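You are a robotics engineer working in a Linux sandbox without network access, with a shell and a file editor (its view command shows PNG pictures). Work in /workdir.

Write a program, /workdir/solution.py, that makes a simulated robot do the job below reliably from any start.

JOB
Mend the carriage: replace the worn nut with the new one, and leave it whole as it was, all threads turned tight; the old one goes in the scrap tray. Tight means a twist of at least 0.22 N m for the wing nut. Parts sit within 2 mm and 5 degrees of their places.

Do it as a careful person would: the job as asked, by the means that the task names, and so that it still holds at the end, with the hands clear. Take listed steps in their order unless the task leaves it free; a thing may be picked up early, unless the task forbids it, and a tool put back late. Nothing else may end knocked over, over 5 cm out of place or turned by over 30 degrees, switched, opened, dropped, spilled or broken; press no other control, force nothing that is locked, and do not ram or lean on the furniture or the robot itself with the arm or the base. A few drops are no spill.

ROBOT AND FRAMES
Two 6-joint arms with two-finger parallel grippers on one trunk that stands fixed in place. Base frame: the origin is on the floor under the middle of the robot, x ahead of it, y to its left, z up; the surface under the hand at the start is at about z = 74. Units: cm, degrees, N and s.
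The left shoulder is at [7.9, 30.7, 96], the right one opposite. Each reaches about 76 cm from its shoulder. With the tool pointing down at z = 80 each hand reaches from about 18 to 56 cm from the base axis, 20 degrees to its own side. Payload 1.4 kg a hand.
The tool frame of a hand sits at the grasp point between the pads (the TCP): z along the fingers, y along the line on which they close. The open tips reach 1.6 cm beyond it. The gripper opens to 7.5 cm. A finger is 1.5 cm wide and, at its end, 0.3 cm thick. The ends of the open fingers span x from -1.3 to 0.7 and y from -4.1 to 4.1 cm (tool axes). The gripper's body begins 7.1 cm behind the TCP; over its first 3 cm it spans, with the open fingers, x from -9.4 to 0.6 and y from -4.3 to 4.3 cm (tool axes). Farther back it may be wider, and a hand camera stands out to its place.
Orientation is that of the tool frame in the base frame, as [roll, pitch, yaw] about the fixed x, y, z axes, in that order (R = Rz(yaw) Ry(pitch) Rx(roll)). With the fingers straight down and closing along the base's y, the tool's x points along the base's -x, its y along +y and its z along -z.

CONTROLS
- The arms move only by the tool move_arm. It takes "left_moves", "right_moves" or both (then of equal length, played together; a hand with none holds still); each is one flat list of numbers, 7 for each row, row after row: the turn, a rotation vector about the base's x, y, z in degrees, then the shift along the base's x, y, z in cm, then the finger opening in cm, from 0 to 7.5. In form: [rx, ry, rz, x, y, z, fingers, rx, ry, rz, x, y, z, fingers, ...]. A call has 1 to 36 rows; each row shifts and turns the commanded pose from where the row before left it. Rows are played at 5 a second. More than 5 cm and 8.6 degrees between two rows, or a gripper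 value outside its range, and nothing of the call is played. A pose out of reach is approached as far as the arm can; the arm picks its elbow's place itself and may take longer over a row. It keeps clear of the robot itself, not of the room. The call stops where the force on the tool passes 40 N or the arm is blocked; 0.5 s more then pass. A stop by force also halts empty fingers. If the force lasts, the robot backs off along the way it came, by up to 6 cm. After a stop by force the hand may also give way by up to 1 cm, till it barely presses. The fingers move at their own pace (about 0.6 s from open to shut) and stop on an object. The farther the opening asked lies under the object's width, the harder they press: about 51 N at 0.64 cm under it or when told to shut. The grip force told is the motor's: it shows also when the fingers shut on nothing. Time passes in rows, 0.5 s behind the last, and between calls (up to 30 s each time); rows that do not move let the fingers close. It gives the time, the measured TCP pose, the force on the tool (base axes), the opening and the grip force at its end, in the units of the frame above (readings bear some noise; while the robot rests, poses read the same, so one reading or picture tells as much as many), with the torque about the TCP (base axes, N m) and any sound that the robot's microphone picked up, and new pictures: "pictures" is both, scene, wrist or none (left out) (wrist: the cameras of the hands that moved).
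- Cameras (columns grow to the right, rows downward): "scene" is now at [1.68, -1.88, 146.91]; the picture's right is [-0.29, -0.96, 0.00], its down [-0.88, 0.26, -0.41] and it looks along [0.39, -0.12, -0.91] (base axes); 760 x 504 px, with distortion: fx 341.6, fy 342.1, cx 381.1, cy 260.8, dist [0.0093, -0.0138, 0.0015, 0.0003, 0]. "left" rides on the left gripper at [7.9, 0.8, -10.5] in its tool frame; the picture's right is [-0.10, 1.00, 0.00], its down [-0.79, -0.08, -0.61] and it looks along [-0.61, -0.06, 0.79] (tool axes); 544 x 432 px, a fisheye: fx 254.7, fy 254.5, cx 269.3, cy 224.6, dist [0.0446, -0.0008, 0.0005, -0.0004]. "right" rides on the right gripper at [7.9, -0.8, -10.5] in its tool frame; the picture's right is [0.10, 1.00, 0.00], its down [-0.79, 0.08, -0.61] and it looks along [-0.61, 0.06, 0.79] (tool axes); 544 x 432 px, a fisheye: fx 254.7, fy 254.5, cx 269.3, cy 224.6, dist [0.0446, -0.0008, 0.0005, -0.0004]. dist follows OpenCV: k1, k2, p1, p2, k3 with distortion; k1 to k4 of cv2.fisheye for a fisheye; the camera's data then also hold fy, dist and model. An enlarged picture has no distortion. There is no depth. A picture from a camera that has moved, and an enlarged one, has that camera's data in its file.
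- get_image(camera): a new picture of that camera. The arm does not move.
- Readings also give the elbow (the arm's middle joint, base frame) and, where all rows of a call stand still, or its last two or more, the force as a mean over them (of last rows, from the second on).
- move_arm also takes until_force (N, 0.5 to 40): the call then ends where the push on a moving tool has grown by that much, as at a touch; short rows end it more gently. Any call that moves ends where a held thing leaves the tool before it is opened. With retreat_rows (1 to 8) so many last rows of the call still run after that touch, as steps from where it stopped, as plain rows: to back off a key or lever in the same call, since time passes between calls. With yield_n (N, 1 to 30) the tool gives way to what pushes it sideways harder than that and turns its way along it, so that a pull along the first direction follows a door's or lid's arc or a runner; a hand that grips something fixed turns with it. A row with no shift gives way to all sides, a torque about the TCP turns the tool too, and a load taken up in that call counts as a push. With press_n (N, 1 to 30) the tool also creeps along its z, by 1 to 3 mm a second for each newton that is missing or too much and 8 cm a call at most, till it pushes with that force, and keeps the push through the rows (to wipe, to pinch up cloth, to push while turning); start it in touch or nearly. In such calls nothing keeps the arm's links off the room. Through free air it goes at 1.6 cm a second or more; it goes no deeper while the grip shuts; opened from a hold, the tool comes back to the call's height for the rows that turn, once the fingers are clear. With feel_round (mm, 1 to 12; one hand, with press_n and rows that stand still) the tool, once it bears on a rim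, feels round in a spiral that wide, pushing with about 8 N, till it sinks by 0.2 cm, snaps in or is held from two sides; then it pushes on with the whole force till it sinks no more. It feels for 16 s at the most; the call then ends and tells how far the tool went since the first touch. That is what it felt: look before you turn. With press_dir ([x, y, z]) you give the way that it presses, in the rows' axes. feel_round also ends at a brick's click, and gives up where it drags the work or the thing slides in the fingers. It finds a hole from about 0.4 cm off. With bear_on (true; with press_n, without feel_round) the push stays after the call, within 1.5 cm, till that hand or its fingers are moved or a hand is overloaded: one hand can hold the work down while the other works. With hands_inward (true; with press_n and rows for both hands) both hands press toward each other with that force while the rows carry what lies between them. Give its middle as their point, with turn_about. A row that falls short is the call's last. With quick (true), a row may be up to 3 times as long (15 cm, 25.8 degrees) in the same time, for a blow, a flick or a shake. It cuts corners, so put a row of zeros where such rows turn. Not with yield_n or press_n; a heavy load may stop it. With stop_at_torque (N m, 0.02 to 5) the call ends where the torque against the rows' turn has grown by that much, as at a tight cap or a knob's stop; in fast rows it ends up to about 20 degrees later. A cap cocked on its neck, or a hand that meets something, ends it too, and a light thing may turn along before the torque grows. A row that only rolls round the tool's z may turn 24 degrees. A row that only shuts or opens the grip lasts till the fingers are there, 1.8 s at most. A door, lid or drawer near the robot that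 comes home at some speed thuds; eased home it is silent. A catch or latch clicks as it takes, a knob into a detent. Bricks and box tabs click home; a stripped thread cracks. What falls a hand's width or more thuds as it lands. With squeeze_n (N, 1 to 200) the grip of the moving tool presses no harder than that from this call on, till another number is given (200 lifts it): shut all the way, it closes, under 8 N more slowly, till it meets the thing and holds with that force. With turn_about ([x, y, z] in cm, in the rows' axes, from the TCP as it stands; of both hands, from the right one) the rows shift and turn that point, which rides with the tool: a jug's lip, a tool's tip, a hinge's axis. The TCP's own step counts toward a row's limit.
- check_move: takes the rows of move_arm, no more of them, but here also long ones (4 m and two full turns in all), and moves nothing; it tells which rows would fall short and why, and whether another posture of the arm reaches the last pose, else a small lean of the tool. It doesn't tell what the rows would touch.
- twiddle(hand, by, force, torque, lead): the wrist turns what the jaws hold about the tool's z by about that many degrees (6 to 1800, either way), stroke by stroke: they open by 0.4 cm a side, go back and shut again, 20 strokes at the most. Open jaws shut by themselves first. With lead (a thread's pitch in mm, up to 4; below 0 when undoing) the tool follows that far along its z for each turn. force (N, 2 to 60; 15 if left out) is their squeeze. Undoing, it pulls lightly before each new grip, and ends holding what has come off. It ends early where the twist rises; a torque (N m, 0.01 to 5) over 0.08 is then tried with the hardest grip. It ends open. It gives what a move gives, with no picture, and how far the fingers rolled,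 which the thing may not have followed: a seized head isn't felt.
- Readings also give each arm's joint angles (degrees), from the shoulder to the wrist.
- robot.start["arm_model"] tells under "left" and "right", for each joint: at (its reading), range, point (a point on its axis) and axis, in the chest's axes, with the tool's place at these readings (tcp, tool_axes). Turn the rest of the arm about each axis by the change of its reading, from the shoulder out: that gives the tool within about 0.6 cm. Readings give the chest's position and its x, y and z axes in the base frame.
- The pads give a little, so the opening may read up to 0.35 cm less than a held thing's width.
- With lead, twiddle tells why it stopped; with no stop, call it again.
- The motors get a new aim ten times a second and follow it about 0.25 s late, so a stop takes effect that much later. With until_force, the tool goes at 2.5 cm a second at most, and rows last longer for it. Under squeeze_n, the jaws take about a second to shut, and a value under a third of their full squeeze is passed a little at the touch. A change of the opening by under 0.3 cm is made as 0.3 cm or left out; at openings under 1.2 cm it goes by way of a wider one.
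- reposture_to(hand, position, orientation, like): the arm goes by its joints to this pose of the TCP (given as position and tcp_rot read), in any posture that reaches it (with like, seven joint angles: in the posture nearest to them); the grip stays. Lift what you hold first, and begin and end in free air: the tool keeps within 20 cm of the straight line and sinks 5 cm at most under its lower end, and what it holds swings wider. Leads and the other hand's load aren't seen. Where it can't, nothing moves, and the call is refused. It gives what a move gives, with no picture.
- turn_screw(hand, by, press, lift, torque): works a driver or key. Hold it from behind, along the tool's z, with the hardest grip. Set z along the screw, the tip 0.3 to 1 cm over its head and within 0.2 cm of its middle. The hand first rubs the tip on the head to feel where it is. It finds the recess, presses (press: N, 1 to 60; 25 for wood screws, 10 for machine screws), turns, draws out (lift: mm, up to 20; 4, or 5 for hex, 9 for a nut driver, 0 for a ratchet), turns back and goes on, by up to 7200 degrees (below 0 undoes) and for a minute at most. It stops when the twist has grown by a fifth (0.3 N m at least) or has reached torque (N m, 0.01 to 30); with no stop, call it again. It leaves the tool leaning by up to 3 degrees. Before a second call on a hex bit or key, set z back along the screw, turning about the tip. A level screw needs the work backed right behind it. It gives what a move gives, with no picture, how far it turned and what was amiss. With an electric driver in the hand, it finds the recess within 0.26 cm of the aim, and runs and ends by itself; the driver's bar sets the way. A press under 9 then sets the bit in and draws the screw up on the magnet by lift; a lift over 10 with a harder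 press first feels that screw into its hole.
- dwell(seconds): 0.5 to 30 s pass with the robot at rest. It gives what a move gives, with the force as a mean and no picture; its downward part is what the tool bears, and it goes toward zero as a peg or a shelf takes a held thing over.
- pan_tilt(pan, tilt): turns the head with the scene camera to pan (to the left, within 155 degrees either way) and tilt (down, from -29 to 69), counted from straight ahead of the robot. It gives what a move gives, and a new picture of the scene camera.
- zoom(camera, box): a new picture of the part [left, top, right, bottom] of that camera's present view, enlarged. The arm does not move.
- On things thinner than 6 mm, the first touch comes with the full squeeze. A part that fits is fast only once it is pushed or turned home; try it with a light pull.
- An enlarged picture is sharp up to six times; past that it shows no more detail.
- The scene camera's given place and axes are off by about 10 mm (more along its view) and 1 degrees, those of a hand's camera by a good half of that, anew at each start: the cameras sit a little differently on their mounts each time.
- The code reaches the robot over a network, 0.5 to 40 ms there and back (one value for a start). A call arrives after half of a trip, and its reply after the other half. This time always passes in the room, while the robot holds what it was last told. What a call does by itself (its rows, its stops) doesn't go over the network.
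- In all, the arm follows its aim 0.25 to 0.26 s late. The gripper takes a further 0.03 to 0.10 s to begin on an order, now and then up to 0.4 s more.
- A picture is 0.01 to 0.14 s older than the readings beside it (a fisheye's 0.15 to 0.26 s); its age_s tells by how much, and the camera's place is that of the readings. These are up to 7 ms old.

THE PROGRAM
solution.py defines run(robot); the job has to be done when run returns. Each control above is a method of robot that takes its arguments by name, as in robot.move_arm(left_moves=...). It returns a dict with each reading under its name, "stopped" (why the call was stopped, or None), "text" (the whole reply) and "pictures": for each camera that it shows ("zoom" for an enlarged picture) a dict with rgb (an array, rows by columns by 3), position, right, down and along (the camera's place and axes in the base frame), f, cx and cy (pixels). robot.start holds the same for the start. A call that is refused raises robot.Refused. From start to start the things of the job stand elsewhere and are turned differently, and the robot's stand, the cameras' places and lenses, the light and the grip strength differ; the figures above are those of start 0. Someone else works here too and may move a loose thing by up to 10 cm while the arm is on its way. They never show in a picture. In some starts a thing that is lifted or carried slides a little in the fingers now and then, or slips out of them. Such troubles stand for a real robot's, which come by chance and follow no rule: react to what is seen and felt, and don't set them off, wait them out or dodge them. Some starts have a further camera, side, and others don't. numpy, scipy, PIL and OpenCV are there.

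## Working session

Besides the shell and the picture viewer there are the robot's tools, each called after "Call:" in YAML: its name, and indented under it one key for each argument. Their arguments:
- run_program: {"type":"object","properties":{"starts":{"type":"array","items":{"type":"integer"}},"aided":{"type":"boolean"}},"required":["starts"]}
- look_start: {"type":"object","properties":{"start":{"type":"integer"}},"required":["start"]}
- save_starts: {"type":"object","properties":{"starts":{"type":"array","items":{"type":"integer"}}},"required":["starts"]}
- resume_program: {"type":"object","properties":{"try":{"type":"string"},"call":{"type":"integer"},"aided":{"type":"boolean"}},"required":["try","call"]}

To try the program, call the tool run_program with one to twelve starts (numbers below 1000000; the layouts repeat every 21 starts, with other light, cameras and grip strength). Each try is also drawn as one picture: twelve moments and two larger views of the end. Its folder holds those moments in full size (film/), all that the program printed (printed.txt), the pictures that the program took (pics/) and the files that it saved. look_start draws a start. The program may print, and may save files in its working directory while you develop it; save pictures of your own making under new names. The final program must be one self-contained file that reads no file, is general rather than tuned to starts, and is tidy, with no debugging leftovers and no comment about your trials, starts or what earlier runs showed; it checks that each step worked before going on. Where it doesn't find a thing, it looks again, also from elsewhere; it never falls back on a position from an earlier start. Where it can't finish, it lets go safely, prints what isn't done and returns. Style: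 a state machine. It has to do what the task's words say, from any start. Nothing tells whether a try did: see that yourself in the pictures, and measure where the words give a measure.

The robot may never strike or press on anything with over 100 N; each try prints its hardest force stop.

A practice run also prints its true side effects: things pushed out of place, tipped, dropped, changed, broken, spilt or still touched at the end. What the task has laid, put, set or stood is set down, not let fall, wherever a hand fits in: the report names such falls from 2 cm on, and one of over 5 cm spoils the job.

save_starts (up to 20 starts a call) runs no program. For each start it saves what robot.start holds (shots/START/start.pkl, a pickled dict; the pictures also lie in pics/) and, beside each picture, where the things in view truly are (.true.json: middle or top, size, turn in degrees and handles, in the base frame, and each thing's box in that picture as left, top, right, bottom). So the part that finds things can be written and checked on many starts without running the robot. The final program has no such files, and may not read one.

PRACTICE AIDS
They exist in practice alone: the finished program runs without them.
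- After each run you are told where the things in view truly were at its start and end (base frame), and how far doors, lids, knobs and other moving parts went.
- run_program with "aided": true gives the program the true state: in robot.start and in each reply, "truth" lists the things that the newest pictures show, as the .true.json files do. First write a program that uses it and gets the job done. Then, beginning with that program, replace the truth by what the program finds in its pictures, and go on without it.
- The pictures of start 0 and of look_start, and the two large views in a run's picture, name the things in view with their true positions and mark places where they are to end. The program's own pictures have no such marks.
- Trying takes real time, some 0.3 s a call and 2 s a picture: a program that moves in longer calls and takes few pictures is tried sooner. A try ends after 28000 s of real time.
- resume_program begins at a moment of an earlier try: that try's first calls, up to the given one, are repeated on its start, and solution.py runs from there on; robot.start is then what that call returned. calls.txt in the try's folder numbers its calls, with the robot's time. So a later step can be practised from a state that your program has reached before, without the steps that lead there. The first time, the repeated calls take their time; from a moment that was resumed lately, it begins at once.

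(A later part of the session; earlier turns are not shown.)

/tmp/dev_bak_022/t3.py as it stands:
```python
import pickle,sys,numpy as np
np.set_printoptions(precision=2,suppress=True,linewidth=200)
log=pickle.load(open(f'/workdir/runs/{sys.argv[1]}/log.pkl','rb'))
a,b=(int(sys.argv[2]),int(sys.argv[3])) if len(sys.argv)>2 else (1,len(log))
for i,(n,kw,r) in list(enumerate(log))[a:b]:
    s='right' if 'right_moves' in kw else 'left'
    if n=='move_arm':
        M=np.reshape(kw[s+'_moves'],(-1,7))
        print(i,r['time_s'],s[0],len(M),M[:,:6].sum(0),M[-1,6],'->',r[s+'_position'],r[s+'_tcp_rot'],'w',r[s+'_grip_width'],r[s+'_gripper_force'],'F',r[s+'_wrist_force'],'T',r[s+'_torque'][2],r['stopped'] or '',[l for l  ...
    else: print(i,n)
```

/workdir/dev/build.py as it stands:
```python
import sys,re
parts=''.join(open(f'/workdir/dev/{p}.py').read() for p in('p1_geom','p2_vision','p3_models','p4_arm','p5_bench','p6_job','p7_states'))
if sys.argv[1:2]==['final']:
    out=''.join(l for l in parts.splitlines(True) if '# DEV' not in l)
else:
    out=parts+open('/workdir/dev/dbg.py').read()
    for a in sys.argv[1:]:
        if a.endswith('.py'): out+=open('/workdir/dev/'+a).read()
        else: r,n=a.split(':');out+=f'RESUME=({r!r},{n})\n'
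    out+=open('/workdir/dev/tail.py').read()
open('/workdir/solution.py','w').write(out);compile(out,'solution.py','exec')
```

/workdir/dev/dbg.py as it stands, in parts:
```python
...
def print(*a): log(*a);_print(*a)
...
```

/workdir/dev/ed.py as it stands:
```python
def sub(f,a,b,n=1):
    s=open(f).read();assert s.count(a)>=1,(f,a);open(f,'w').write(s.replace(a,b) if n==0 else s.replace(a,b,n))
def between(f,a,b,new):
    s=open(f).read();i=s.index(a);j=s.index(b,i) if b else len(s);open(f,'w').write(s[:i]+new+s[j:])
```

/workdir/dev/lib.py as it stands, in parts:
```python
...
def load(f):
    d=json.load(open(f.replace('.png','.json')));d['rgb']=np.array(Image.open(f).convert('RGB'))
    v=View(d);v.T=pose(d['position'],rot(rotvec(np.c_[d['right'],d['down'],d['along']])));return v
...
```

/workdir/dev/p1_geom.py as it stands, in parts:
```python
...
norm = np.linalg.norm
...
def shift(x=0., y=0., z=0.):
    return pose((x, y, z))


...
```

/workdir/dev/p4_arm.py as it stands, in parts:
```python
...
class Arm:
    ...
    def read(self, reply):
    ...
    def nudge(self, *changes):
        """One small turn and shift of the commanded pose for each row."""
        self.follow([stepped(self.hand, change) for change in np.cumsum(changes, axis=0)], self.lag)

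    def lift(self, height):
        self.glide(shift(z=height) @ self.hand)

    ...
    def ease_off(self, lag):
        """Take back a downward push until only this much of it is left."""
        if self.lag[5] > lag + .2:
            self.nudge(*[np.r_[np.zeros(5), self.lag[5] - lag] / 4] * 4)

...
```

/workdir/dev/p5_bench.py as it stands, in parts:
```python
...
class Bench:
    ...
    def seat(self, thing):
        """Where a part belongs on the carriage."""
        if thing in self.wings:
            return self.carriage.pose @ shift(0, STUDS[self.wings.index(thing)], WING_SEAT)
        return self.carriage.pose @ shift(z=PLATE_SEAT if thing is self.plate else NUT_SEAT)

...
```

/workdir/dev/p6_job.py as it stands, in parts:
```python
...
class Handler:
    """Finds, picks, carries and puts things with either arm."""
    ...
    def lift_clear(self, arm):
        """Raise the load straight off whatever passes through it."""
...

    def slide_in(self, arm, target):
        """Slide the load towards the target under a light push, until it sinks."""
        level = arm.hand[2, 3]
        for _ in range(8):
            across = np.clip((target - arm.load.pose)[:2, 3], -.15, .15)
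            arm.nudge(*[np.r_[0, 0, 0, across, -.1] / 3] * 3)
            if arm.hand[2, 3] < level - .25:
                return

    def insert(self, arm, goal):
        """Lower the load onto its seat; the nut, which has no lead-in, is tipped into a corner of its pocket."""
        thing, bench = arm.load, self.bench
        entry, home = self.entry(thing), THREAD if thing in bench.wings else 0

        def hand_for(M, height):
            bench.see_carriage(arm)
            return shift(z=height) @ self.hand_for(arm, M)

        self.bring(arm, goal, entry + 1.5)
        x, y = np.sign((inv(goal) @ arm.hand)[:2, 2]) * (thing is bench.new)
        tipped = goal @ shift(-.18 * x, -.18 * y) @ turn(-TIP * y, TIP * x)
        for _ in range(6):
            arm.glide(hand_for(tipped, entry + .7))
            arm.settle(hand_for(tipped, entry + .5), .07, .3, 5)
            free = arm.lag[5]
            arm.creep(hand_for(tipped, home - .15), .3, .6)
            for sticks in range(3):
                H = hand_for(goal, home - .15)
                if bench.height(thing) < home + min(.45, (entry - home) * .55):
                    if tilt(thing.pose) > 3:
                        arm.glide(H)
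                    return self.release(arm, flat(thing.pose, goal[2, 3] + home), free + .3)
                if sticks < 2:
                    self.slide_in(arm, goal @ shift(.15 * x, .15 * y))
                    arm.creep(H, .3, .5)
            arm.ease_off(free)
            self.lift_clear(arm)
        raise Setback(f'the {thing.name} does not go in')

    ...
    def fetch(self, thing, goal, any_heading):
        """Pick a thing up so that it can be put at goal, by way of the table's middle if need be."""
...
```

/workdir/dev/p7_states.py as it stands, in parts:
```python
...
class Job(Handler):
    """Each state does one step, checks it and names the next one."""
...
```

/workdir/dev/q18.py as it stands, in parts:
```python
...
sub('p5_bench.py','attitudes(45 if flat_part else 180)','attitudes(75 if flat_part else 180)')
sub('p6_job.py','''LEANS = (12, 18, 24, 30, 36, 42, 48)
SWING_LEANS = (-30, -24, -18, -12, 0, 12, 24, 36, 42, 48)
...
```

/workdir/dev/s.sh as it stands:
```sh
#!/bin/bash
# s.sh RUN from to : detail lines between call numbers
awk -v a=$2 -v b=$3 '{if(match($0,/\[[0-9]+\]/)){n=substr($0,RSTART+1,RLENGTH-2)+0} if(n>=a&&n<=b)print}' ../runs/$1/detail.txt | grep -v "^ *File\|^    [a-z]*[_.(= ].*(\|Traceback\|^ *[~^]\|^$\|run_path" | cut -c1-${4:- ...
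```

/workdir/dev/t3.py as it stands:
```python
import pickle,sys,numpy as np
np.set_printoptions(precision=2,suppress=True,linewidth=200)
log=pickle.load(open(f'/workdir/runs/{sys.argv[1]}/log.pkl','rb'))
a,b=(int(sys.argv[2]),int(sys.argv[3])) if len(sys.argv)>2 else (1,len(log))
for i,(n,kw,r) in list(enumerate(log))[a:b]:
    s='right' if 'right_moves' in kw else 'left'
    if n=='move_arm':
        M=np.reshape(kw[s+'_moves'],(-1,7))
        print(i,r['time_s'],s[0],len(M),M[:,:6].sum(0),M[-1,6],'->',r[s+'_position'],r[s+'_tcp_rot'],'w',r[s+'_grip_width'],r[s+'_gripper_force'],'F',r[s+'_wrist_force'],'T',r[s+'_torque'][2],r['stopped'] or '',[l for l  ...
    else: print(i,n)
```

```bash
cd /workdir/dev && sed -n 124,241p ../runs/043_start215/detail.txt | cut -c1-215
```

```text
PLAN new nut (5.5, 'left', 24, 15, '[47.47  2.69 77.2 ] h-179.6 t0.0')
  [405] l new nut 7 0.07 [ 4.19 31.52 -0.01] h-84.1 t0.1  [([59.9, 38.4, 76.0], -33.0, 0)]
  [406] l new nut 11 0.10 [ 5.94 31.25  0.01] h-73.7 t0.2  [([59.9, 38.4, 76.0], -33.0, 0)]
seat_new_nut: the new nut is not where it was
  TB look < pick < fetch < put_on_seat < seat_new_nut < run
  at call 406
  [411] l carriage 284 0.99 off [ 0.5   0.18  0.24  0.16  0.26 -0.47]
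  [413] l new nut 101 0.98 [11.32 36.49  0.17] h-124.6 t0.3  [([59.9, 38.4, 76.0], -33.0, 0)]
STATE seat_new_nut call 413 t 621.5 cpu 32
PLAN new nut (7.81, 'left', 30, -45, '[47.47  2.69 77.2 ] h-179.6 t0.0')
  [417] l new nut 107 0.99 [11.47 36.67  0.04] h-122.6 t0.3  [([59.9, 38.4, 76.0], -33.0, 0)]
  [420] l new nut 101 0.94 [11.47 36.71  0.01] h-122.5 t0.1  [([59.9, 38.4, 76.0], -33.0, 0)]
  [429] l new nut 66 0.90 [11.37 36.68  0.75] h-125.0 t0.6 held, slid [-0.12  0.16 -2.32 -0.02  0.03 -0.01] [([59.7, 38.5, 76.7], -33.0, 1)]
  [435] l carriage 242 0.99 off [-0.16  0.06 -0.18 -0.07 -0.31  0.05]
  [437] l new nut 65 0.87 [0.05 0.27 5.07] h-177.3 t0.6 held, slid [ 0.01 -0.29  2.47  0.03  0.02 -0.01] [([48.5, 2.2, 81.0], -88.0, 1)]
  [437] INSERT new nut [ 3.83 -4.52  2.68 -0.01 -0.24  1.86] lag [-0.46  0.28 -1.35] F [0.8, -1.3, -2.0] [([48.5, 2.2, 81.0], -88.0, 1)]
  [441] l new nut 67 0.89 [-0.02  0.16  4.51] h175.6 t5.9 held, slid [-0.01  0.26 -4.68 -0.03 -0.02  0.01] [([48.3, 1.9, 80.4], -90.0, 6)]
  [441] INSERT new nut [ 0.16 -0.5  -4.44  0.09 -0.09  1.32] lag [-0.64  0.24 -1.51] F [2.8, -0.1, -2.5] [([48.3, 1.9, 80.4], -90.0, 6)]
  [449] l new nut 64 0.86 [0.24 0.15 4.69] h-179.4 t6.6 held, slid [-0.06 -0.11  0.64  0.01 -0.    0.  ] [([48.5, 1.9, 80.6], -86.0, 7)]
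  [449] INSERT new nut [-0.03  0.32  0.61 -0.18 -0.09  1.48] lag [-0.59  0.21 -1.45] F [-0.2, 0.2, -2.9] [([48.5, 1.9, 80.6], -86.0, 7)]
  [459] l new nut 63 0.85 [0.36 0.05 4.03] h-173.8 t6.9 held, slid [ 0.07  0.37  5.93 -0.03 -0.   -0.  ] [([48.6, 1.8, 79.9], -86.0, 7)]
  [459] INSERT new nut [-3.98  5.68  6.16 -0.36 -0.05  0.83] lag [-0.35  0.09 -0.08] F [-0.7, 0.8, 1.7] [([48.6, 1.8, 79.9], -86.0, 7)]
  [472] l new nut 65 0.87 [0.32 0.05 3.94] h-179.2 t8.1 held, slid [-0.05 -0.29 -5.71  0.02 -0.01 -0.  ] [([48.5, 1.8, 79.8], -86.0, 8)]
  [472] INSERT new nut [-3.97  7.06  0.85 -0.32 -0.05  0.74] lag [0.29 0.26 1.11] F [-2.6, 2.0, 4.5] [([48.5, 1.8, 79.8], -86.0, 8)]
  [486] l new nut 64 0.85 [0.3  0.05 3.92] h-179.5 t9.3 held, slid [ 0.05  0.02 -0.97 -0.   -0.    0.  ] [([48.5, 1.8, 79.8], -85.0, 9)]
  [486] INSERT new nut [-4.39  8.19  0.47 -0.3  -0.05  0.72] lag [0.99 0.95 2.7 ] F [-3.0, 6.3, 10.0] [([48.5, 1.8, 79.8], -85.0, 9)]
  [491] l new nut 65 0.87 [-1.26 -0.65  5.32] h-179.8 t6.5 held, slid [-0.05 -0.03  1.27  0.01  0.   -0.  ] [([46.9, 1.0, 81.1], -87.0, 7)]
  [493] l new nut 64 0.85 [-1.38 -0.73  5.22] h-179.9 t6.3 held, slid [-0.03 -0.04  0.01 -0.   -0.    0.  ] [([46.9, 1.0, 81.1], -87.0, 7)]
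  [493] INSERT new nut [0.14 0.07 0.09 1.39 0.74 2.21] lag [-0.49  0.3  -1.02] F [-0.9, 0.3, -3.5] [([46.9, 1.0, 81.1], -87.0, 7)]
  [497] l new nut 65 0.87 [-0.06 -0.14  4.83] h179.2 t6.2 held, slid [ 0.01  0.14 -0.62 -0.01 -0.    0.  ] [([48.2, 1.6, 80.7], -87.0, 7)]
  [497] INSERT new nut [ 0.51  0.21 -0.77  0.11  0.19  1.66] lag [-0.64  0.16 -0.89] F [-1.1, -0.2, -2.2] [([48.2, 1.6, 80.7], -87.0, 7)]
  [502] l new nut 66 0.88 [0.11 0.12 4.41] h179.4 t5.9 held, slid [-0.01 -0.17 -0.52  0.02  0.   -0.  ] [([48.4, 1.9, 80.3], -87.0, 6)]
  [502] INSERT new nut [ 0.28 -0.32 -0.64 -0.03 -0.04  1.22] lag [-0.73  0.08 -0.96] F [-1.1, 0.3, -3.2] [([48.4, 1.9, 80.3], -87.0, 6)]
  [509] l new nut 64 0.85 [0.35 0.13 4.03] h-179.1 t6.6 held, slid [-0.03  0.05  0.94 -0.   -0.01  0.  ] [([48.6, 1.9, 79.9], -86.0, 7)]
  [509] INSERT new nut [-4.2   5.04  0.86 -0.35 -0.13  0.83] lag [-0.42 -0.09 -0.17] F [-2.2, 0.7, -0.6] [([48.6, 1.9, 79.9], -86.0, 7)]
  [522] l new nut 66 0.88 [0.35 0.05 3.98] h-179.6 t7.7 held, slid [ 0.08  0.03 -1.12 -0.01  0.    0.  ] [([48.6, 1.8, 79.9], -85.0, 8)]
  [522] INSERT new nut [-4.11  6.55  0.39 -0.35 -0.05  0.78] lag [0.36 0.2  1.08] F [-1.4, 2.6, 2.5] [([48.6, 1.8, 79.9], -85.0, 8)]
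  [535] l new nut 65 0.87 [0.34 0.05 3.94] h-178.3 t9.2 held, slid [-0.02  0.09  0.59 -0.   -0.   -0.  ] [([48.5, 1.8, 79.8], -84.0, 9)]
  [535] INSERT new nut [-4.6   7.95  1.68 -0.34 -0.05  0.74] lag [1.14 0.88 2.37] F [-2.8, 5.2, 6.9] [([48.5, 1.8, 79.8], -84.0, 9)]
  [541] l new nut 65 0.88 [-1.25 -0.69  5.18] h-179.5 t6.2 held, slid [-0.02 -0.16  0.22  0.01  0.   -0.  ] [([46.9, 1.0, 80.9], -86.0, 6)]
  [543] l new nut 66 0.88 [-1.4  -0.8   5.09] h179.8 t6.0 held, slid [ 0.01 -0.   -0.5  -0.    0.   -0.  ] [([46.9, 1.0, 80.9], -86.0, 6)]
  [543] INSERT new nut [ 0.53  0.03 -0.22  1.42  0.82  2.08] lag [-0.63  0.21 -1.24] F [-0.2, 0.6, -3.2] [([46.9, 1.0, 80.9], -86.0, 6)]
  [547] l new nut 63 0.83 [ 0.15 -0.17  5.17] h-177.1 t6.6 held, slid [ 0.05  0.31  3.16 -0.02  0.   -0.  ] [([48.4, 1.6, 81.0], -86.0, 7)]
  [547] INSERT new nut [ 0.58  0.73  2.98 -0.13  0.19  1.99] lag [-0.62  0.03 -0.8 ] F [-2.7, 1.4, -3.4] [([48.4, 1.6, 81.0], -86.0, 7)]
  [554] l new nut 66 0.88 [0.21 0.23 4.44] h177.2 t6.3 held, slid [-0.05 -0.28 -3.04  0.02 -0.01  0.  ] [([48.5, 2.0, 80.3], -89.0, 7)]
  [554] INSERT new nut [-0.12 -0.19 -2.83 -0.12 -0.14  1.22] lag [-0.55  0.11 -0.78] F [-0.1, -1.0, -2.5] [([48.5, 2.0, 80.3], -89.0, 7)]
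  [562] l new nut 64 0.85 [0.32 0.14 4.01] h177.7 t6.7 held, slid [ 0.09  0.14  0.42 -0.01 -0.    0.01] [([48.6, 1.9, 79.9], -89.0, 7)]
  [562] INSERT new nut [-4.15  5.21 -2.27 -0.32 -0.14  0.81] lag [-0.28 -0.1   0.23] F [0.9, 0.4, 1.1] [([48.6, 1.9, 79.9], -89.0, 7)]
  [575] l new nut 66 0.88 [0.34 0.03 3.94] h178.5 t7.6 held, slid [-0.04  0.    0.04 -0.    0.   -0.01] [([48.5, 1.8, 79.8], -88.0, 8)]
  [575] INSERT new nut [-3.58  6.75 -1.45 -0.34 -0.03  0.74] lag [ 0.5  -0.1   1.45] F [-1.9, 2.0, 3.7] [([48.5, 1.8, 79.8], -88.0, 8)]
  [589] l new nut 66 0.88 [0.3  0.04 3.9 ] h179.4 t8.6 held, slid [ 0.09  0.04 -0.19 -0.   -0.    0.  ] [([48.5, 1.8, 79.8], -87.0, 9)]
  [589] INSERT new nut [-3.33  7.96 -0.57 -0.3  -0.04  0.7 ] lag [1.16 0.45 2.99] F [-4.2, 4.8, 9.5] [([48.5, 1.8, 79.8], -87.0, 9)]
  [592] l new nut 65 0.88 [-0.09  0.03  4.52] h-174.7 t8.0 held, slid [-0.02  0.29  6.18 -0.02  0.01 -0.01] [([48.1, 1.8, 80.3], -87.0, 8)]
  [594] l new nut 65 0.87 [-0.12  0.01  4.42] h-174.3 t7.9 held, slid [-0.01  0.01  0.5  -0.   -0.    0.  ] [([48.1, 1.8, 80.3], -87.0, 8)]
  [594] INSERT new nut [1.05 2.54 5.88 0.2  0.08 1.25] lag [ 0.83  0.43 -0.12] F [-0.9, 1.7, -1.3] [([48.1, 1.8, 80.3], -87.0, 8)]
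  [598] l new nut 65 0.89 [-1.35 -0.45  4.3 ] h175.3 t4.3 held, slid [ 0.46 -0.57 -4.4   0.05  0.07 -0.02] [([47.0, 1.3, 80.2], -92.0, 5)]
  [598] INSERT new nut [ 0.57 -3.23 -4.84  1.44  0.53  1.26] lag [-0.34 -0.01 -0.42] F [-2.3, 0.2, -2.2] [([47.0, 1.3, 80.2], -92.0, 5)]
  [606] l new nut 66 0.88 [0.11 0.43 4.42] h177.9 t6.5 held, slid [ 0.04  0.3  -2.07 -0.03 -0.01  0.  ] [([48.4, 2.2, 80.3], -87.0, 7)]
  [606] INSERT new nut [-0.13  0.02 -2.1  -0.02 -0.34  1.2 ] lag [-0.66  0.26 -1.12] F [0.8, -1.3, -2.8] [([48.4, 2.2, 80.3], -87.0, 7)]
  [615] l new nut 62 0.85 [0.24 0.05 4.01] h179.6 t6.6 held, slid [ 0.03 -0.11  1.39  0.01  0.    0.  ] [([48.5, 1.8, 79.9], -86.0, 7)]
  [615] INSERT new nut [-3.99  5.2  -0.39 -0.24 -0.05  0.81] lag [-0.34 -0.01  0.17] F [1.2, 0.4, 1.3] [([48.5, 1.8, 79.9], -86.0, 7)]
  [629] l new nut 62 0.85 [0.21 0.05 3.94] h-178.7 t7.7 held, slid [-0.12 -0.13  1.12  0.01 -0.   -0.01] [([48.4, 1.8, 79.8], -86.0, 8)]
  [629] INSERT new nut [-3.96  6.59  1.34 -0.21 -0.05  0.74] lag [0.29 0.27 1.71] F [-1.1, 1.4, 4.6] [([48.4, 1.8, 79.8], -86.0, 8)]
  [642] l new nut 62 0.85 [0.19 0.06 3.92] h-178.2 t8.6 held, slid [-0.03  0.01 -0.31 -0.   -0.01  0.  ] [([48.4, 1.8, 79.8], -85.0, 9)]
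  [642] INSERT new nut [-4.34  7.46  1.82 -0.19 -0.06  0.72] lag [0.99 0.92 3.01] F [-5.0, 5.7, 9.4] [([48.4, 1.8, 79.8], -85.0, 9)]
  [648] l new nut 63 0.86 [-1.37 -0.47  5.34] h-179.1 t5.9 held, slid [-0.   -0.04  0.3   0.    0.   -0.  ] [([46.8, 1.2, 81.1], -86.0, 6)]
  [650] l new nut 65 0.89 [-1.48 -0.56  5.24] h-179.0 t5.7 held, slid [ 0.04  0.01  0.22  0.    0.01 -0.  ] [([46.8, 1.2, 81.1], -86.0, 6)]
  [650] INSERT new nut [ 0.46 -0.42  1.    1.49  0.57  2.22] lag [-0.48  0.38 -1.01] F [0.8, -0.8, -2.6] [([46.8, 1.2, 81.1], -86.0, 6)]
  [654] l new nut 66 0.88 [-0.05 -0.19  5.11] h-179.5 t6.1 held, slid [ 0.03  0.11  0.94 -0.01  0.   -0.  ] [([48.2, 1.6, 81.0], -88.0, 6)]
  [654] INSERT new nut [0.51 0.09 0.53 0.07 0.21 1.94] lag [-0.59  0.18 -0.61] F [-1.6, 0.1, -2.3] [([48.2, 1.6, 81.0], -88.0, 6)]
  [660] l new nut 63 0.86 [0.18 0.11 4.46] h178.4 t6.3 held, slid [-0.   -0.05 -1.73  0.   -0.01  0.01] [([48.4, 1.9, 80.3], -88.0, 7)]
  [660] INSERT new nut [ 0.12  0.08 -1.55 -0.09 -0.03  1.25] lag [-0.52  0.11 -0.39] F [0.1, -0.2, -2.6] [([48.4, 1.9, 80.3], -88.0, 7)]
  [668] l new nut 64 0.88 [0.2  0.15 4.02] h177.3 t6.4 held, slid [-0.04  0.02 -1.02  0.    0.   -0.  ] [([48.5, 1.9, 79.9], -88.0, 7)]
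  [668] INSERT new nut [-4.42  4.7  -2.65 -0.2  -0.15  0.82] lag [-0.48  0.01  0.62] F [-1.8, 0.4, 0.9] [([48.5, 1.9, 79.9], -88.0, 7)]
  [680] l carriage 243 1.00 off [-0.04  0.18 -0.22 -0.18 -0.18 -0.03]
  [681] l new nut 66 0.87 [0.37 0.03 3.95] h-180.0 t7.5 held, slid [ 0.04 -0.02  2.09 -0.    0.01 -0.  ] [([48.6, 1.8, 79.8], -88.0, 8)]
  [681] INSERT new nut [-3.17  6.77  0.03 -0.37 -0.03  0.75] lag [ 0.41 -0.21  1.87] F [-1.1, 0.1, 5.2] [([48.6, 1.8, 79.8], -88.0, 8)]
  [695] l new nut 64 0.88 [0.33 0.04 3.89] h-179.7 t8.5 held, slid [-0.05 -0.06 -0.76  0.   -0.01  0.  ] [([48.5, 1.8, 79.8], -86.0, 9)]
  [695] INSERT new nut [-3.22  7.83  0.32 -0.33 -0.04  0.69] lag [1.08 0.38 3.4 ] F [-2.8, 3.5, 8.3] [([48.5, 1.8, 79.8], -86.0, 9)]
  [698] l new nut 65 0.89 [-0.85  0.    4.7 ] h179.7 t6.7 held, slid [-0.01  0.03  0.2  -0.    0.   -0.  ] [([47.4, 1.7, 80.5], -87.0, 7)]
  [700] l new nut 65 0.86 [-0.9  -0.04  4.6 ] h-179.3 t6.6 held, slid [ 0.01 -0.    1.02 -0.    0.   -0.  ] [([47.3, 1.7, 80.5], -87.0, 7)]
  [700] INSERT new nut [0.5  0.79 0.72 0.97 0.1  1.49] lag [0.08 0.31 0.5 ] F [-1.6, 1.9, -1.2] [([47.3, 1.7, 80.5], -87.0, 7)]
  [703] l carriage 245 0.98 off [ 0.13 -0.1   0.23  0.16  0.2  -0.  ]
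  [704] l new nut 64 0.88 [-0.82 -0.34  4.36] h178.2 t5.1 held, slid [-0.06 -0.09 -1.55  0.   -0.01  0.  ] [([47.5, 1.4, 80.2], -88.0, 6)]
  [704] INSERT new nut [ 0.41 -1.45 -1.86  0.9   0.42  1.27] lag [-0.67  0.    0.18] F [-2.6, 0.2, -1.5] [([47.5, 1.4, 80.2], -88.0, 6)]
  [712] l new nut 64 0.88 [0.27 0.36 4.47] h-179.2 t6.6 held, slid [ 0.07  0.1   0.43 -0.01  0.    0.  ] [([48.6, 2.1, 80.3], -86.0, 7)]
  [712] INSERT new nut [-0.38 -0.04  0.8  -0.19 -0.27  1.24] lag [-0.59  0.22 -0.93] F [0.0, -0.6, -3.3] [([48.6, 2.1, 80.3], -86.0, 7)]
  [720] l new nut 66 0.87 [0.49 0.11 4.05] h-178.9 t6.7 held, slid [ 0.03 -0.    0.58  0.    0.   -0.  ] [([48.8, 1.9, 79.9], -86.0, 7)]
  [720] INSERT new nut [-4.28  5.16  1.08 -0.49 -0.11  0.85] lag [-0.43  0.19  0.09] F [-1.0, 0.4, -0.8] [([48.8, 1.9, 79.9], -86.0, 7)]
  [733] l new nut 63 0.86 [0.5  0.05 4.01] h-179.6 t8.3 held, slid [ 0.04  0.03 -1.4  -0.   -0.    0.  ] [([48.7, 1.8, 79.9], -86.0, 9)]
  [733] INSERT new nut [-4.39  7.08  0.38 -0.5  -0.05  0.81] lag [0.48 0.53 1.36] F [0.1, 2.1, 3.8] [([48.7, 1.8, 79.9], -86.0, 9)]
  [746] l new nut 65 0.86 [0.43 0.05 3.96] h-177.5 t9.8 held, slid [-0.08  0.    1.36  0.    0.   -0.01] [([48.6, 1.8, 79.8], -85.0, 10)]
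  [746] INSERT new nut [-4.79  8.58  2.49 -0.43 -0.05  0.76] lag [1.28 1.22 2.63] F [0.0, 4.6, 8.0] [([48.6, 1.8, 79.8], -85.0, 10)]
  [749] l new nut 63 0.86 [-0.11 -0.16  4.51] h-178.9 t8.5 held, slid [-0.02 -0.03 -0.63 -0.   -0.01  0.  ] [([48.1, 1.5, 80.3], -86.0, 9)]
seat_new_nut: the new nut does not go in
  TB insert < put_on_seat < seat_new_nut < run
  at call 749
  [750] l new nut 65 0.87 [-0.09 -0.16  4.52] h178.8 t8.6 held, slid [ 0.08  0.18 -2.32 -0.01  0.    0.  ] [([48.0, 1.5, 80.3], -86.0, 8)]
  [755] l new nut 72 0.85 [-11.58 -14.56   1.  ] h-138.1 t0.5 held, slid [ 0.36 -0.38  3.61  0.03  0.05 -0.66] [([37.0, -12.4, 76.6], -46.0, 0)]
  [755] INSERT new nut [ 0.22 -0.49  2.8   0.35 -0.34  1.  ] lag [-0.8   0.77 -0.46] F [-1.0, 0.6, -2.2] [([37.0, -12.4, 76.6], -46.0, 0)]
  [758] l new nut 73 0.86 [-11.01 -14.87   0.42] h-140.4 t0.6 held, slid [-0.01 -0.02  0.05  0.    0.    0.  ] [([37.4, -12.8, 76.0], -49.0, 1)]
  [758] INSERT new nut [0.55 0.07 0.54 0.1  0.26 0.42] lag [-0.74  0.53 -0.35] F [-0.9, 0.4, -1.6] [([37.4, -12.8, 76.0], -49.0, 1)]
  [763] l new nut 75 0.88 [-10.95 -14.99   0.33] h-140.9 t0.9 held, slid [-0.01  0.01  0.06  0.   -0.   -0.  ] [([37.5, -12.9, 76.0], -49.0, 0)]
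  [769] l new nut 104 0.97 [-10.92 -14.93   0.06] h-140.4 t0.1  [([37.5, -12.9, 76.0], -49.0, 0)]
STATE seat_new_nut call 769 t 966.5 cpu 54
PLAN new nut (5.23, 'right', 24, 75, '[47.47  2.69 77.2 ] h-179.6 t0.0')
  [776] r new nut 106 0.98 [-11.11 -14.88   0.12] h-139.6 t0.2  [([37.5, -12.9, 76.0], -49.0, 0)]
  [779] r new nut 104 0.95 [-11.12 -14.96   0.02] h-139.9 t0.1  [([37.5, -12.9, 76.0], -49.0, 0)]
  [787] r new nut 65 0.86 [-11.54 -15.25   0.62] h-139.8 t1.7 held, slid [-0.38 -0.28  0.13  0.06  0.01  0.02] [([37.1, -13.2, 76.5], -49.0, 1)]
  [794] r new nut 63 0.84 [-0.24 -0.12  5.35] h-179.4 t0.6 held, slid [ 0.07 -0.08  0.32  0.01  0.01 -0.01] [([48.4, 2.0, 81.3], -90.0, 1)]
  [794] INSERT new nut [-4.11  4.03  0.59  0.23  0.11  2.13] lag [-0.68 -0.43 -1.7 ] F [-1.0, 0.1, -2.7] [([48.4, 2.0, 81.3], -90.0, 1)]
  [798] r new nut 65 0.87 [ 0.17 -0.16  4.76] h-179.9 t5.3 held, slid [-0.12  0.07  0.1   0.   -0.    0.01] [([48.9, 2.0, 80.6], -90.0, 6)]
  [798] INSERT new nut [-0.71  0.78  0.05 -0.23  0.1   1.58] lag [-0.41 -0.47 -1.66] F [-2.6, -0.5, -2.5] [([48.9, 2.0, 80.6], -90.0, 6)]
  [803] r new nut 67 0.89 [-0.13 -0.27  4.17] h179.5 t6.9 held, slid [ 0.48  0.22 -0.32 -0.01  0.03  0.  ] [([48.6, 2.0, 80.0], -90.0, 7)]
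  [803] INSERT new nut [ 0.74 -0.06 -0.54  0.02  0.17  0.96] lag [-0.32 -0.41 -1.86] F [1.6, 1.0, -3.0] [([48.6, 2.0, 80.0], -90.0, 7)]
  [813] r new nut 65 0.87 [-0.1  -0.08  3.53] h-179.9 t5.7 held, slid [-0.52 -0.35  0.31  0.03 -0.03  0.  ] [([48.6, 2.1, 79.4], -90.0, 6)]
  [813] INSERT new nut [ 3.97 -4.12  0.14  0.1   0.08  0.33] lag [-0.14 -0.36 -0.47] F [-0.5, -0.3, 1.4] [([48.6, 2.1, 79.4], -90.0, 6)]
  [820] r new nut 108 0.99 [0.   0.04 3.25] h179.3 t0.1  [([48.5, 2.1, 79.2], -90.0, 0)]
```

```bash
cd /workdir/dev && for f in ../runs/032_*/detail.txt ../runs/043_*/detail.txt; do echo "$(echo $f | cut -d/ -f3) nut $(grep -c 'INSERT new nut' $f) plate $(awk '/STATE put_on_plate/{p=1} p' $f | grep -c 'INSERT keeper') wing $(awk '/STATE put_on_wing/{p=1} p' $f | grep -c 'INSERT wing')  $(grep 'PLAN new nut' $f | tail -1 | cut -c13-45)"; done; cat x6.py | head -30
```

```text
032_start189 nut 4 plate 4 wing 8   (7.64, 'right', 36, 30, '[47.37 
032_start190 nut 10 plate 4 wing 8   (7.27, 'left', 36, 30, '[48.29 -
032_start191 nut 4 plate 4 wing 8   (6.45, 'left', 24, 8, '[50.15 -4
032_start192 nut 4 plate 4 wing 8   (5.84, 'left', 24, -82, '[48.03 
032_start193 nut 4 plate 4 wing 8   (3.72, 'left', 12, 52, '[47.98 1
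032_start194 nut 5 plate 4 wing 8   (5.04, 'left', 24, 15, '[47.57  
032_start195 nut 0 plate 0 wing 0  
032_start198 nut 4 plate 4 wing 8   (3.22, 'left', 12, -60, '[54.65 
032_start200 nut 5 plate 4 wing 8   (4.18, 'left', 12, -15, '[52.24 
032_start203 nut 5 plate 4 wing 8   (4.89, 'left', 18, -75, '[48.48 
032_start204 nut 4 plate 6 wing 8   (5.09, 'left', 24, -8, '[53.64  
032_start206 nut 4 plate 4 wing 8   (4.07, 'left', 18, 8, '[53.24 11
043_start195 nut 4 plate 6 wing 8   (5.35, 'left', 24, -22, '[49.15 
043_start210 nut 4 plate 4 wing 8   (7.6, 'right', 36, 30, '[47.55 -
043_start212 nut 4 plate 4 wing 8   (6.6, 'left', 24, -45, '[50.27 -
043_start214 nut 5 plate 4 wing 8   (3.85, 'left', 12, 60, '[47.93 1
043_start215 nut 42 plate 4 wing 8   (5.23, 'right', 24, 75, '[47.47 
043_start217 nut 4 plate 4 wing 8   (3.53, 'left', 12, -38, '[49.06 
043_start219 nut 4 plate 4 wing 8   (3.22, 'left', 12, -60, '[54.66 
043_start221 nut 4 plate 4 wing 8   (4.33, 'left', 12, -38, '[52.33 
043_start223 nut 5 plate 5 wing 8   (4.8, 'left', 18, 22, '[47.65  1
043_start225 nut 4 plate 4 wing 8   (5.37, 'left', 24, 30, '[53.7   
043_start227 nut 0 plate 0 wing 0  
043_start229 nut 4 plate 4 wing 8   (6.27, 'left', 30, -30, '[47.76 

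def natural_drops(job,which,count,xs=(-8,-1)):
    rng=np.random.default_rng(int(time.time()*1000)%100000);b=job.bench
    for k in range(count):
        thing=which(b)
        try:
            if b.is_over_seat(thing) or tilt(thing.pose)>3 or thing.pose[2,3]>TABLE+.3: job.park(thing,np.array([37.,b.carriage.pose[1,3]]))
            plan=job.fetch(thing,b.seat(thing),False);arm=plan.arm
            C=b.carriage.pose
            M=shift(rng.uniform(*xs),rng.uniform(-1.5,1.5))@spin(flat(plan.goal,TABLE),rng.uniform(-6,6))
            H=M@inv(thing.offset)
            X=np.r_[carry(H,hand_points(arm.width)),carry(H@thing.offset,lattice(1,*thing.shape.size[:2]))]
            H=shift(z=(b.heights(X,2.,thing)+1.4+rng.uniform(0,1.)-X[:,2]).max())@H
            job.travel(arm,H)
            print(f'DROP {k} {thing.name} at call {DR[0].n} from',dp(inv(C)@thing.pose))
            thing.lay(thing.pose);thing.lost=True
            arm.grip(7.5)
            for attempt in range(3):
                try: job.recover();break
                except Setback as e: print('  setback in recover',e,DR[0].n)
            else: break
            print('  recovered at',DR[0].n,dp(inv(C)@thing.pose),dtruth(thing.name,thing.pose))
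        except Setback as e:
            print('  setback',e,DR[0].n)
            job.recover()
    raise SystemError('stop')
Job.put_on_plate=lambda job: natural_drops(job,lambda b:b.plate,8)
```

```bash
cd /workdir/dev && python3 - <<'EOF'
exec(open('ed.py').read())
s=open('p6_job.py').read()
a=s.index("    def slide_in(");b=s.index("    def insert(")
old=s[a:b]
s=s[:a]+'''    def slide_in(self, arm, target):
        """Slide the load towards the target until it sinks; the push stays light, or friction would hold it."""
        level = arm.hand[2, 3]
        for _ in range(10):
            across = np.clip(.5 * (target - arm.load.pose)[:2, 3], -.25, .25)
            arm.nudge(*[np.r_[0, 0, 0, across, min(-.02, level - arm.hand[2, 3])] / 3] * 3)
            if arm.hand[2, 3] < level - .25:
                return

'''+s[b:]
open('p6_job.py','w').write(s)
open('x8.py','w').write('''
class Old:
'''+old+'''
NEW_SLIDE=Handler.slide_in
def reinsert(job,count=10):
    b=job.bench;thing=b.new
    plan=job.fetch(thing,b.seat(thing),False);arm=plan.arm
    def release(arm,M,free):
        arm.ease_off(free);job.lift_clear(arm);arm.lift(1.5)
    job.release=release
    for k in range(count):
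        Handler.slide_in=Old.slide_in if k%2 and OLD else NEW_SLIDE
        n=DR[0].n
        try: job.insert(arm,plan.goal);print('IN',k,'old' if k%2 and OLD else 'new',n,DR[0].n-n)
        except Setback as e:
            print('FAIL',k,'old' if k%2 and OLD else 'new',n,e)
            if not arm.holds: break
    raise SystemError('stop')
OLD=True
Job.seat_new_nut=reinsert
''')
EOF
python3 build.py x8.py 043_start215:413; ls ../runs/043_start215/state_*; sed -n 410,416p ../runs/043_start215/calls.txt | cut -c1-100
```

```text
../runs/043_start215/state_0.pkl
../runs/043_start215/state_1146.pkl
../runs/043_start215/state_1285.pkl
../runs/043_start215/state_1292.pkl
../runs/043_start215/state_26.pkl
../runs/043_start215/state_314.pkl
../runs/043_start215/state_357.pkl
../runs/043_start215/state_399.pkl
../runs/043_start215/state_413.pkl
../runs/043_start215/state_51.pkl
../runs/043_start215/state_7.pkl
../runs/043_start215/state_769.pkl
../runs/043_start215/state_820.pkl
../runs/043_start215/state_882.pkl
../runs/043_start215/state_935.pkl
410 621.5 s dwell
411 621.5 s zoom
412 621.6 s get_image
413 621.8 s zoom
414 625.4 s move_arm
415 627.1 s move_arm
416 628.2 s dwell
```

Call:
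resume_program:
  try: "043_start215"
  call: 413
  aided: true

```text
start 215: the program ran to its end; ended at 1647 s after 1085 calls; force stops 0; side effects: carriage nut is still touched; picture: runs/047_start215/film.png
truly, at the start (base frame, cm): new nut middle [51.8, 33.1, 76.0], turned -32.0 degrees; keeper plate middle [48.5, 2.0, 78.4], turned -90.0 degrees; wing nut middle [48.5, 8.4, 79.9], turned -90.0 degrees; wing nut middle [48.5, -4.4, 79.9], turned -90.0 degrees; worn nut middle [48.5, 2.0, 79.2], turned -90.0 degrees; scrap tray top [51.0, -34.0, 74.4], turned -93.0 degrees; scrap tray middle [51.0, -34.0, 75.4], turned -93.0 degrees
truly, at the end (base frame, cm): new nut middle [48.6, 2.0, 81.7], turned -90.0 degrees; keeper plate middle [37.6, 7.0, 74.4], turned -90.0 degrees; wing nut middle [48.2, 18.8, 75.1], turned -15.0 degrees; wing nut middle [37.6, -5.1, 75.1], turned -138.0 degrees; worn nut middle [51.4, -34.2, 76.4], turned -122.0 degrees; scrap tray top [51.0, -34.0, 74.4], turned -93.0 degrees; leaflet middle [73.9, 14.0, 87.3], turned -73.0 degrees; scrap tray middle [51.0, -34.0, 75.4], turned -93.0 degrees
IN 0 new 16 39
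IN 1 old 55 144
IN 2 new 199 98
IN 3 old 297 303
IN 4 new 600 36
IN 5 old 636 197
IN 6 new 833 36
IN 7 old 869 145
IN 8 new 1014 34
IN 9 old 1048 37
STOPPED
```

```bash
cd /workdir/dev && ./s.sh 047_start215 199 297 200 | grep -v "held, slid"; ./s.sh 047_start215 600 636 200 | grep -v "held, slid"; python3 t3.py 047_start215 214 262 | cut -c1-170
```

```text
  [206] INSERT new nut [ 4.19 -4.8   2.64 -0.05 -0.19  2.35] lag [-0.53  0.09 -1.29] F [1.4, -1.4, -2.8] [([48.5, 2.1, 81.5], -87.0, 1)]
  [210] INSERT new nut [-0.03 -0.04 -2.65 -0.1  -0.29  1.49] lag [-0.61  0.17 -1.28] F [1.6, -1.2, -2.7] [([48.4, 2.1, 80.6], -89.0, 7)]
  [218] INSERT new nut [ 0.01  0.15  0.06 -0.14 -0.03  1.45] lag [-0.59  0.02 -1.05] F [-0.5, 0.0, -3.3] [([48.5, 1.8, 80.5], -87.0, 7)]
  [227] INSERT new nut [-4.1   4.94  0.71 -0.23 -0.05  0.81] lag [-0.46  0.08  0.03] F [-0.2, 0.4, 1.2] [([48.5, 1.8, 79.9], -87.0, 7)]
  [243] INSERT new nut [-3.33  6.66  0.7  -0.21 -0.04  0.73] lag [ 0.28 -0.16  0.95] F [-1.7, 1.9, 1.3] [([48.4, 1.8, 79.8], -87.0, 8)]
  [258] INSERT new nut [-3.09  8.15  0.87 -0.18 -0.04  0.65] lag [1.11 0.07 1.61] F [-1.4, 2.7, 5.2] [([48.3, 1.9, 79.7], -86.0, 9)]
  [263] INSERT new nut [1.07 3.   0.75 0.18 0.02 1.23] lag [ 0.89  0.1  -0.45] F [-1.0, 0.7, -2.9] [([48.1, 1.8, 80.3], -87.0, 8)]
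  [267] INSERT new nut [-0.08 -3.06  2.68  1.44  0.12  1.27] lag [-0.31 -0.   -0.72] F [-1.2, 0.3, -1.7] [([47.0, 1.7, 80.2], -88.0, 5)]
  [274] INSERT new nut [ 0.31  0.    1.41 -0.   -0.07  1.05] lag [-0.62  0.02 -1.5 ] F [0.6, -0.3, -2.8] [([48.4, 1.9, 80.1], -91.0, 6)]
  [279] INSERT new nut [-4.77  4.48 -2.07 -0.24 -0.21  1.11] lag [-0.61  0.01 -0.85] F [-1.9, 1.0, -3.2] [([48.5, 2.0, 80.2], -91.0, 7)]
  [289] INSERT new nut [-4.29  4.36 -0.16 -0.1  -0.08  0.36] lag [-0.61 -0.04 -0.12] F [0.7, -0.1, 0.7] [([48.4, 1.8, 79.4], -91.0, 7)]
IN 2 new 199 98
  [607] INSERT new nut [ 4.08 -4.71 -0.46  0.01 -0.16  2.2 ] lag [-0.63 -0.1  -0.69] F [2.1, -1.4, -3.2] [([48.4, 2.1, 81.3], -89.0, 1)]
  [611] INSERT new nut [ 0.1  -0.08  0.75 -0.03 -0.31  1.55] lag [-0.76  0.01 -0.6 ] F [-0.4, 0.4, -3.4] [([48.4, 2.2, 80.7], -88.0, 6)]
  [617] INSERT new nut [ 0.11 -0.13 -1.75 -0.11 -0.07  1.21] lag [-0.63 -0.03 -0.15] F [-1.1, 0.3, -2.7] [([48.5, 1.9, 80.3], -89.0, 7)]
  [627] INSERT new nut [-4.27  4.3   0.31 -0.07 -0.1   0.34] lag [-0.77 -0.09  1.03] F [0.8, -0.4, 2.8] [([48.4, 1.9, 79.4], -89.0, 7)]
IN 4 new 600 36
214 830.5 l 4 [-0.08  0.15  0.35 -0.08  0.13 -0.25] 0.0 -> [48.45, 3.07, 81.66] [179.6, 24.1, 78.8] w 3.47 52.3 F [1.8, -0.8, -2.8] T 0.02  []
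215 831.8 l 4 [-0.11 -0.04  0.16  0.08 -0.02  0.23] 0.0 -> [48.6, 2.99, 82.04] [179.5, 24.2, 78.8] w 3.47 52.4 F [-0.4, -0.3, -2.3] T 0.01  []
216 dwell
217 zoom
218 zoom
219 834.5 l 3 [ 0.    0.09 -0.03 -0.01  0.05 -0.3 ] 0.0 -> [48.7, 3.07, 82.03] [179.4, 24.2, 78.9] w 3.47 52.2 F [1.0, 0.1, -2.9] T -0.02  []
220 835.6 l 3 [ 0.01  0.09 -0.09 -0.07 -0.01 -0.3 ] 0.0 -> [48.49, 3.13, 81.57] [179.6, 24.1, 78.9] w 3.47 52.3 F [0.9, 0.0, -2.8] T 0.0  []
221 836.8 l 3 [-0.07 -0.   -0.04  0.06 -0.04 -0.3 ] 0.0 -> [48.57, 3.06, 81.54] [179.3, 24.2, 78.8] w 3.47 52.0 F [-0.8, 0.3, -2.7] T -0.04  []
222 837.9 l 3 [ 0.02  0.15 -0.05  0.01 -0.   -0.3 ] 0.0 -> [48.62, 3.03, 81.34] [179.2, 24.3, 78.8] w 3.47 52.2 F [-0.6, -0.2, -0.3] T -0.01  []
223 839.0 l 3 [ 0.09  0.08 -0.07 -0.02  0.02 -0.3 ] 0.0 -> [48.69, 3.07, 81.36] [179.1, 24.4, 78.8] w 3.47 52.6 F [2.9, -1.8, -0.2] T -0.02  []
224 840.2 l 3 [ 0.16 -0.   -0.1  -0.06 -0.01 -0.3 ] 0.0 -> [48.65, 3.03, 81.33] [179.1, 24.4, 78.8] w 3.47 52.3 F [0.3, 0.0, 1.8] T -0.05  []
225 dwell
226 zoom
227 zoom
228 842.9 l 3 [ 0.01 -0.   -0.   -0.19 -0.1  -0.02] 0.0 -> [48.59, 2.96, 81.33] [178.8, 24.5, 78.6] w 3.47 52.3 F [-0.1, 0.4, 2.2] T -0.01  []
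229 844.1 l 3 [ 0.01 -0.   -0.   -0.16 -0.06 -0.02] 0.0 -> [48.52, 2.91, 81.31] [178.5, 24.6, 78.4] w 3.47 52.2 F [0.4, -0.5, 1.0] T -0.06  []
230 845.2 l 3 [ 0.01  0.   -0.   -0.14 -0.03 -0.02] 0.0 -> [48.5, 2.88, 81.3] [178.5, 24.6, 78.4] w 3.47 52.4 F [1.2, 0.0, 1.1] T -0.08  []
231 846.4 l 3 [ 0.    0.   -0.   -0.13 -0.01 -0.02] 0.0 -> [48.47, 2.87, 81.27] [178.1, 24.8, 78.3] w 3.47 52.5 F [1.2, -0.1, 0.6] T -0.03  []
232 847.5 l 3 [ 0.    0.   -0.   -0.12  0.   -0.02] 0.0 -> [48.45, 2.87, 81.26] [177.9, 24.8, 78.2] w 3.47 53.1 F [3.1, -0.3, 0.7] T -0.02  []
233 848.6 l 3 [ 0.    0.   -0.   -0.11  0.   -0.02] 0.0 -> [48.44, 2.87, 81.26] [177.7, 24.9, 78.2] w 3.47 52.1 F [4.5, -0.2, 0.8] T -0.05  []
234 849.8 l 3 [ 0.    0.   -0.   -0.11  0.01 -0.02] 0.0 -> [48.43, 2.88, 81.23] [177.7, 24.8, 78.1] w 3.47 52.6 F [0.4, 0.5, -0.1] T 0.02  []
235 851.0 l 3 [ 0.    0.   -0.   -0.11 -0.   -0.02] 0.0 -> [48.41, 2.87, 81.22] [177.4, 24.8, 78.0] w 3.47 52.2 F [1.5, 1.1, 1.5] T -0.01  []
236 852.1 l 3 [ 0.    0.   -0.   -0.11  0.01 -0.02] 0.0 -> [48.39, 2.87, 81.2] [177.2, 24.8, 77.9] w 3.47 52.6 F [2.1, 0.6, 0.4] T -0.05  []
237 853.2 l 3 [ 0.   -0.   -0.   -0.1   0.01 -0.02] 0.0 -> [48.39, 2.87, 81.2] [177.2, 24.8, 77.9] w 3.47 52.5 F [2.1, 0.6, -0.5] T -0.08  []
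238 854.4 l 3 [-0.34  0.3  -0.28  0.21  0.21 -0.29] 0.0 -> [48.42, 2.92, 81.17] [177.1, 24.9, 77.7] w 3.47 53.1 F [1.2, -0.3, 0.4] T 0.01  []
239 855.5 l 3 [-0.06  0.05 -0.04  0.14  0.12 -0.3 ] 0.0 -> [48.46, 2.97, 81.15] [177.2, 24.9, 77.7] w 3.47 52.9 F [-3.9, 3.1, 1.8] T 0.05  []
240 856.7 l 3 [ 0.   0.   0.   0.  -0.  -0.3] 0.0 -> [48.42, 2.91, 81.16] [177.2, 24.9, 77.7] w 3.47 52.2 F [0.7, 0.1, 3.1] T 0.01  []
241 dwell
242 zoom
243 zoom
244 859.3 l 3 [ 0.01 -0.   -0.   -0.18 -0.09 -0.02] 0.0 -> [48.41, 2.9, 81.16] [177.2, 24.9, 77.7] w 3.47 52.7 F [-0.3, 1.5, 4.1] T -0.02  []
245 860.4 l 3 [ 0.01 -0.   -0.   -0.16 -0.07 -0.02] 0.0 -> [48.4, 2.91, 81.15] [177.0, 25.0, 77.6] w 3.47 52.2 F [-0.5, 0.8, 2.7] T -0.04  []
246 861.6 l 3 [ 0.01 -0.   -0.   -0.16 -0.07 -0.02] 0.0 -> [48.37, 2.91, 81.12] [176.6, 25.1, 77.4] w 3.47 51.5 F [1.2, 0.9, 3.6] T -0.01  []
247 862.7 l 3 [ 0.01 -0.   -0.   -0.15 -0.06 -0.02] 0.0 -> [48.34, 2.9, 81.13] [176.5, 25.1, 77.4] w 3.47 52.3 F [0.7, 1.0, 2.6] T -0.06  []
248 863.9 l 3 [ 0.01 -0.   -0.   -0.14 -0.05 -0.02] 0.0 -> [48.33, 2.9, 81.12] [176.3, 25.1, 77.3] w 3.47 51.8 F [1.2, 1.2, 4.0] T -0.08  []
249 865.0 l 3 [ 0.01 -0.   -0.   -0.14 -0.05 -0.02] 0.0 -> [48.3, 2.9, 81.09] [176.0, 25.1, 77.2] w 3.47 52.2 F [0.1, 2.7, 4.1] T -0.08  []
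250 866.2 l 3 [ 0.01 -0.   -0.   -0.13 -0.05 -0.02] 0.0 -> [48.26, 2.9, 81.05] [175.7, 25.0, 77.1] w 3.47 51.7 F [-0.1, 2.1, 3.1] T -0.06  []
251 867.3 l 3 [ 0.01 -0.   -0.   -0.12 -0.05 -0.02] 0.0 -> [48.24, 2.9, 81.04] [175.6, 24.9, 77.1] w 3.47 52.4 F [1.8, 1.8, 3.6] T -0.05  []
252 868.5 l 3 [ 0.01 -0.   -0.   -0.11 -0.05 -0.02] 0.0 -> [48.22, 2.88, 81.04] [175.4, 24.8, 77.2] w 3.47 52.3 F [0.9, 2.5, 3.3] T -0.06  []
253 869.6 l 3 [ 0.01  0.   -0.   -0.1  -0.04 -0.02] 0.0 -> [48.19, 2.86, 81.02] [175.2, 24.6, 77.2] w 3.47 52.4 F [-1.6, 3.9, 4.2] T -0.08  []
254 870.8 l 3 [-0.34  0.31 -0.26  0.28  0.15 -0.29] 0.0 -> [48.24, 2.9, 81.0] [175.5, 24.9, 77.1] w 3.47 52.6 F [-3.5, 3.3, 4.1] T 0.01  []
255 871.9 l 3 [-0.06  0.05 -0.04  0.06  0.13 -0.3 ] 0.0 -> [48.26, 2.88, 81.03] [175.5, 24.9, 77.1] w 3.47 52.4 F [-2.1, 2.5, 4.6] T 0.01  []
256 dwell
257 zoom
258 zoom
259 874.8 l 4 [-0.   -0.    0.   -0.01  0.02  2.68] 0.0 -> [48.03, 2.93, 81.68] [176.4, 24.7, 77.1] w 3.47 52.2 F [1.7, 0.7, -2.3] T 0.03  []
260 dwell
261 zoom
```

```bash
cd /workdir/dev && python3 - <<'EOF'
exec(open('ed.py').read())
s=open('p6_job.py').read()
a=s.index("    def slide_in(");b=s.index("    def insert(")
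old=s[a:b]
sub('p6_job.py','''                    self.slide_in(arm, goal @ shift(.15 * x, .15 * y))
''','''                    arm.ease_off(free + .2)
                    self.slide_in(arm, goal @ shift(.15 * x, .15 * y))
''')
sub('p6_job.py','''            if arm.hand[2, 3] < level - .25:
                return
''','''            if arm.hand[2, 3] < level - .25 or norm(across) < .08:
                return
''')
sub('x8.py','OLD=True','OLD=False')
sub('x8.py','count=10','count=16')
EOF
python3 build.py x8.py 043_start215:413
```

```text
(no output)
```

Call:
resume_program:
  try: "043_start215"
  call: 413
  aided: true

```text
start 215: the program ran to its end; ended at 645 s after 19 calls; force stops 0; side effects: none; picture: runs/048_start215/film.png
truly, at the start (base frame, cm): new nut middle [51.8, 33.1, 76.0], turned -32.0 degrees; keeper plate middle [48.5, 2.0, 78.4], turned -90.0 degrees; wing nut middle [48.5, 8.4, 79.9], turned -90.0 degrees; wing nut middle [48.5, -4.4, 79.9], turned -90.0 degrees; worn nut middle [48.5, 2.0, 79.2], turned -90.0 degrees; scrap tray top [51.0, -34.0, 74.4], turned -93.0 degrees; scrap tray middle [51.0, -34.0, 75.4], turned -93.0 degrees
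truly, at the end (base frame, cm): new nut middle [56.0, 35.8, 76.0], turned -33.0 degrees; keeper plate middle [37.6, 7.0, 74.4], turned -90.0 degrees; wing nut middle [48.2, 18.8, 75.1], turned -15.0 degrees; wing nut middle [37.6, -5.1, 75.1], turned -138.0 degrees; worn nut middle [51.4, -34.2, 76.4], turned -122.0 degrees; scrap tray top [51.0, -34.0, 74.4], turned -93.0 degrees; leaflet middle [73.9, 14.0, 87.3], turned -73.0 degrees; scrap tray middle [51.0, -34.0, 75.4], turned -93.0 degrees
FAIL 0 new 16 the left arm was stopped: stopped in row 6 (left hand): the held thing left the tool; the commanded pose is now the measured one
STOPPED
```

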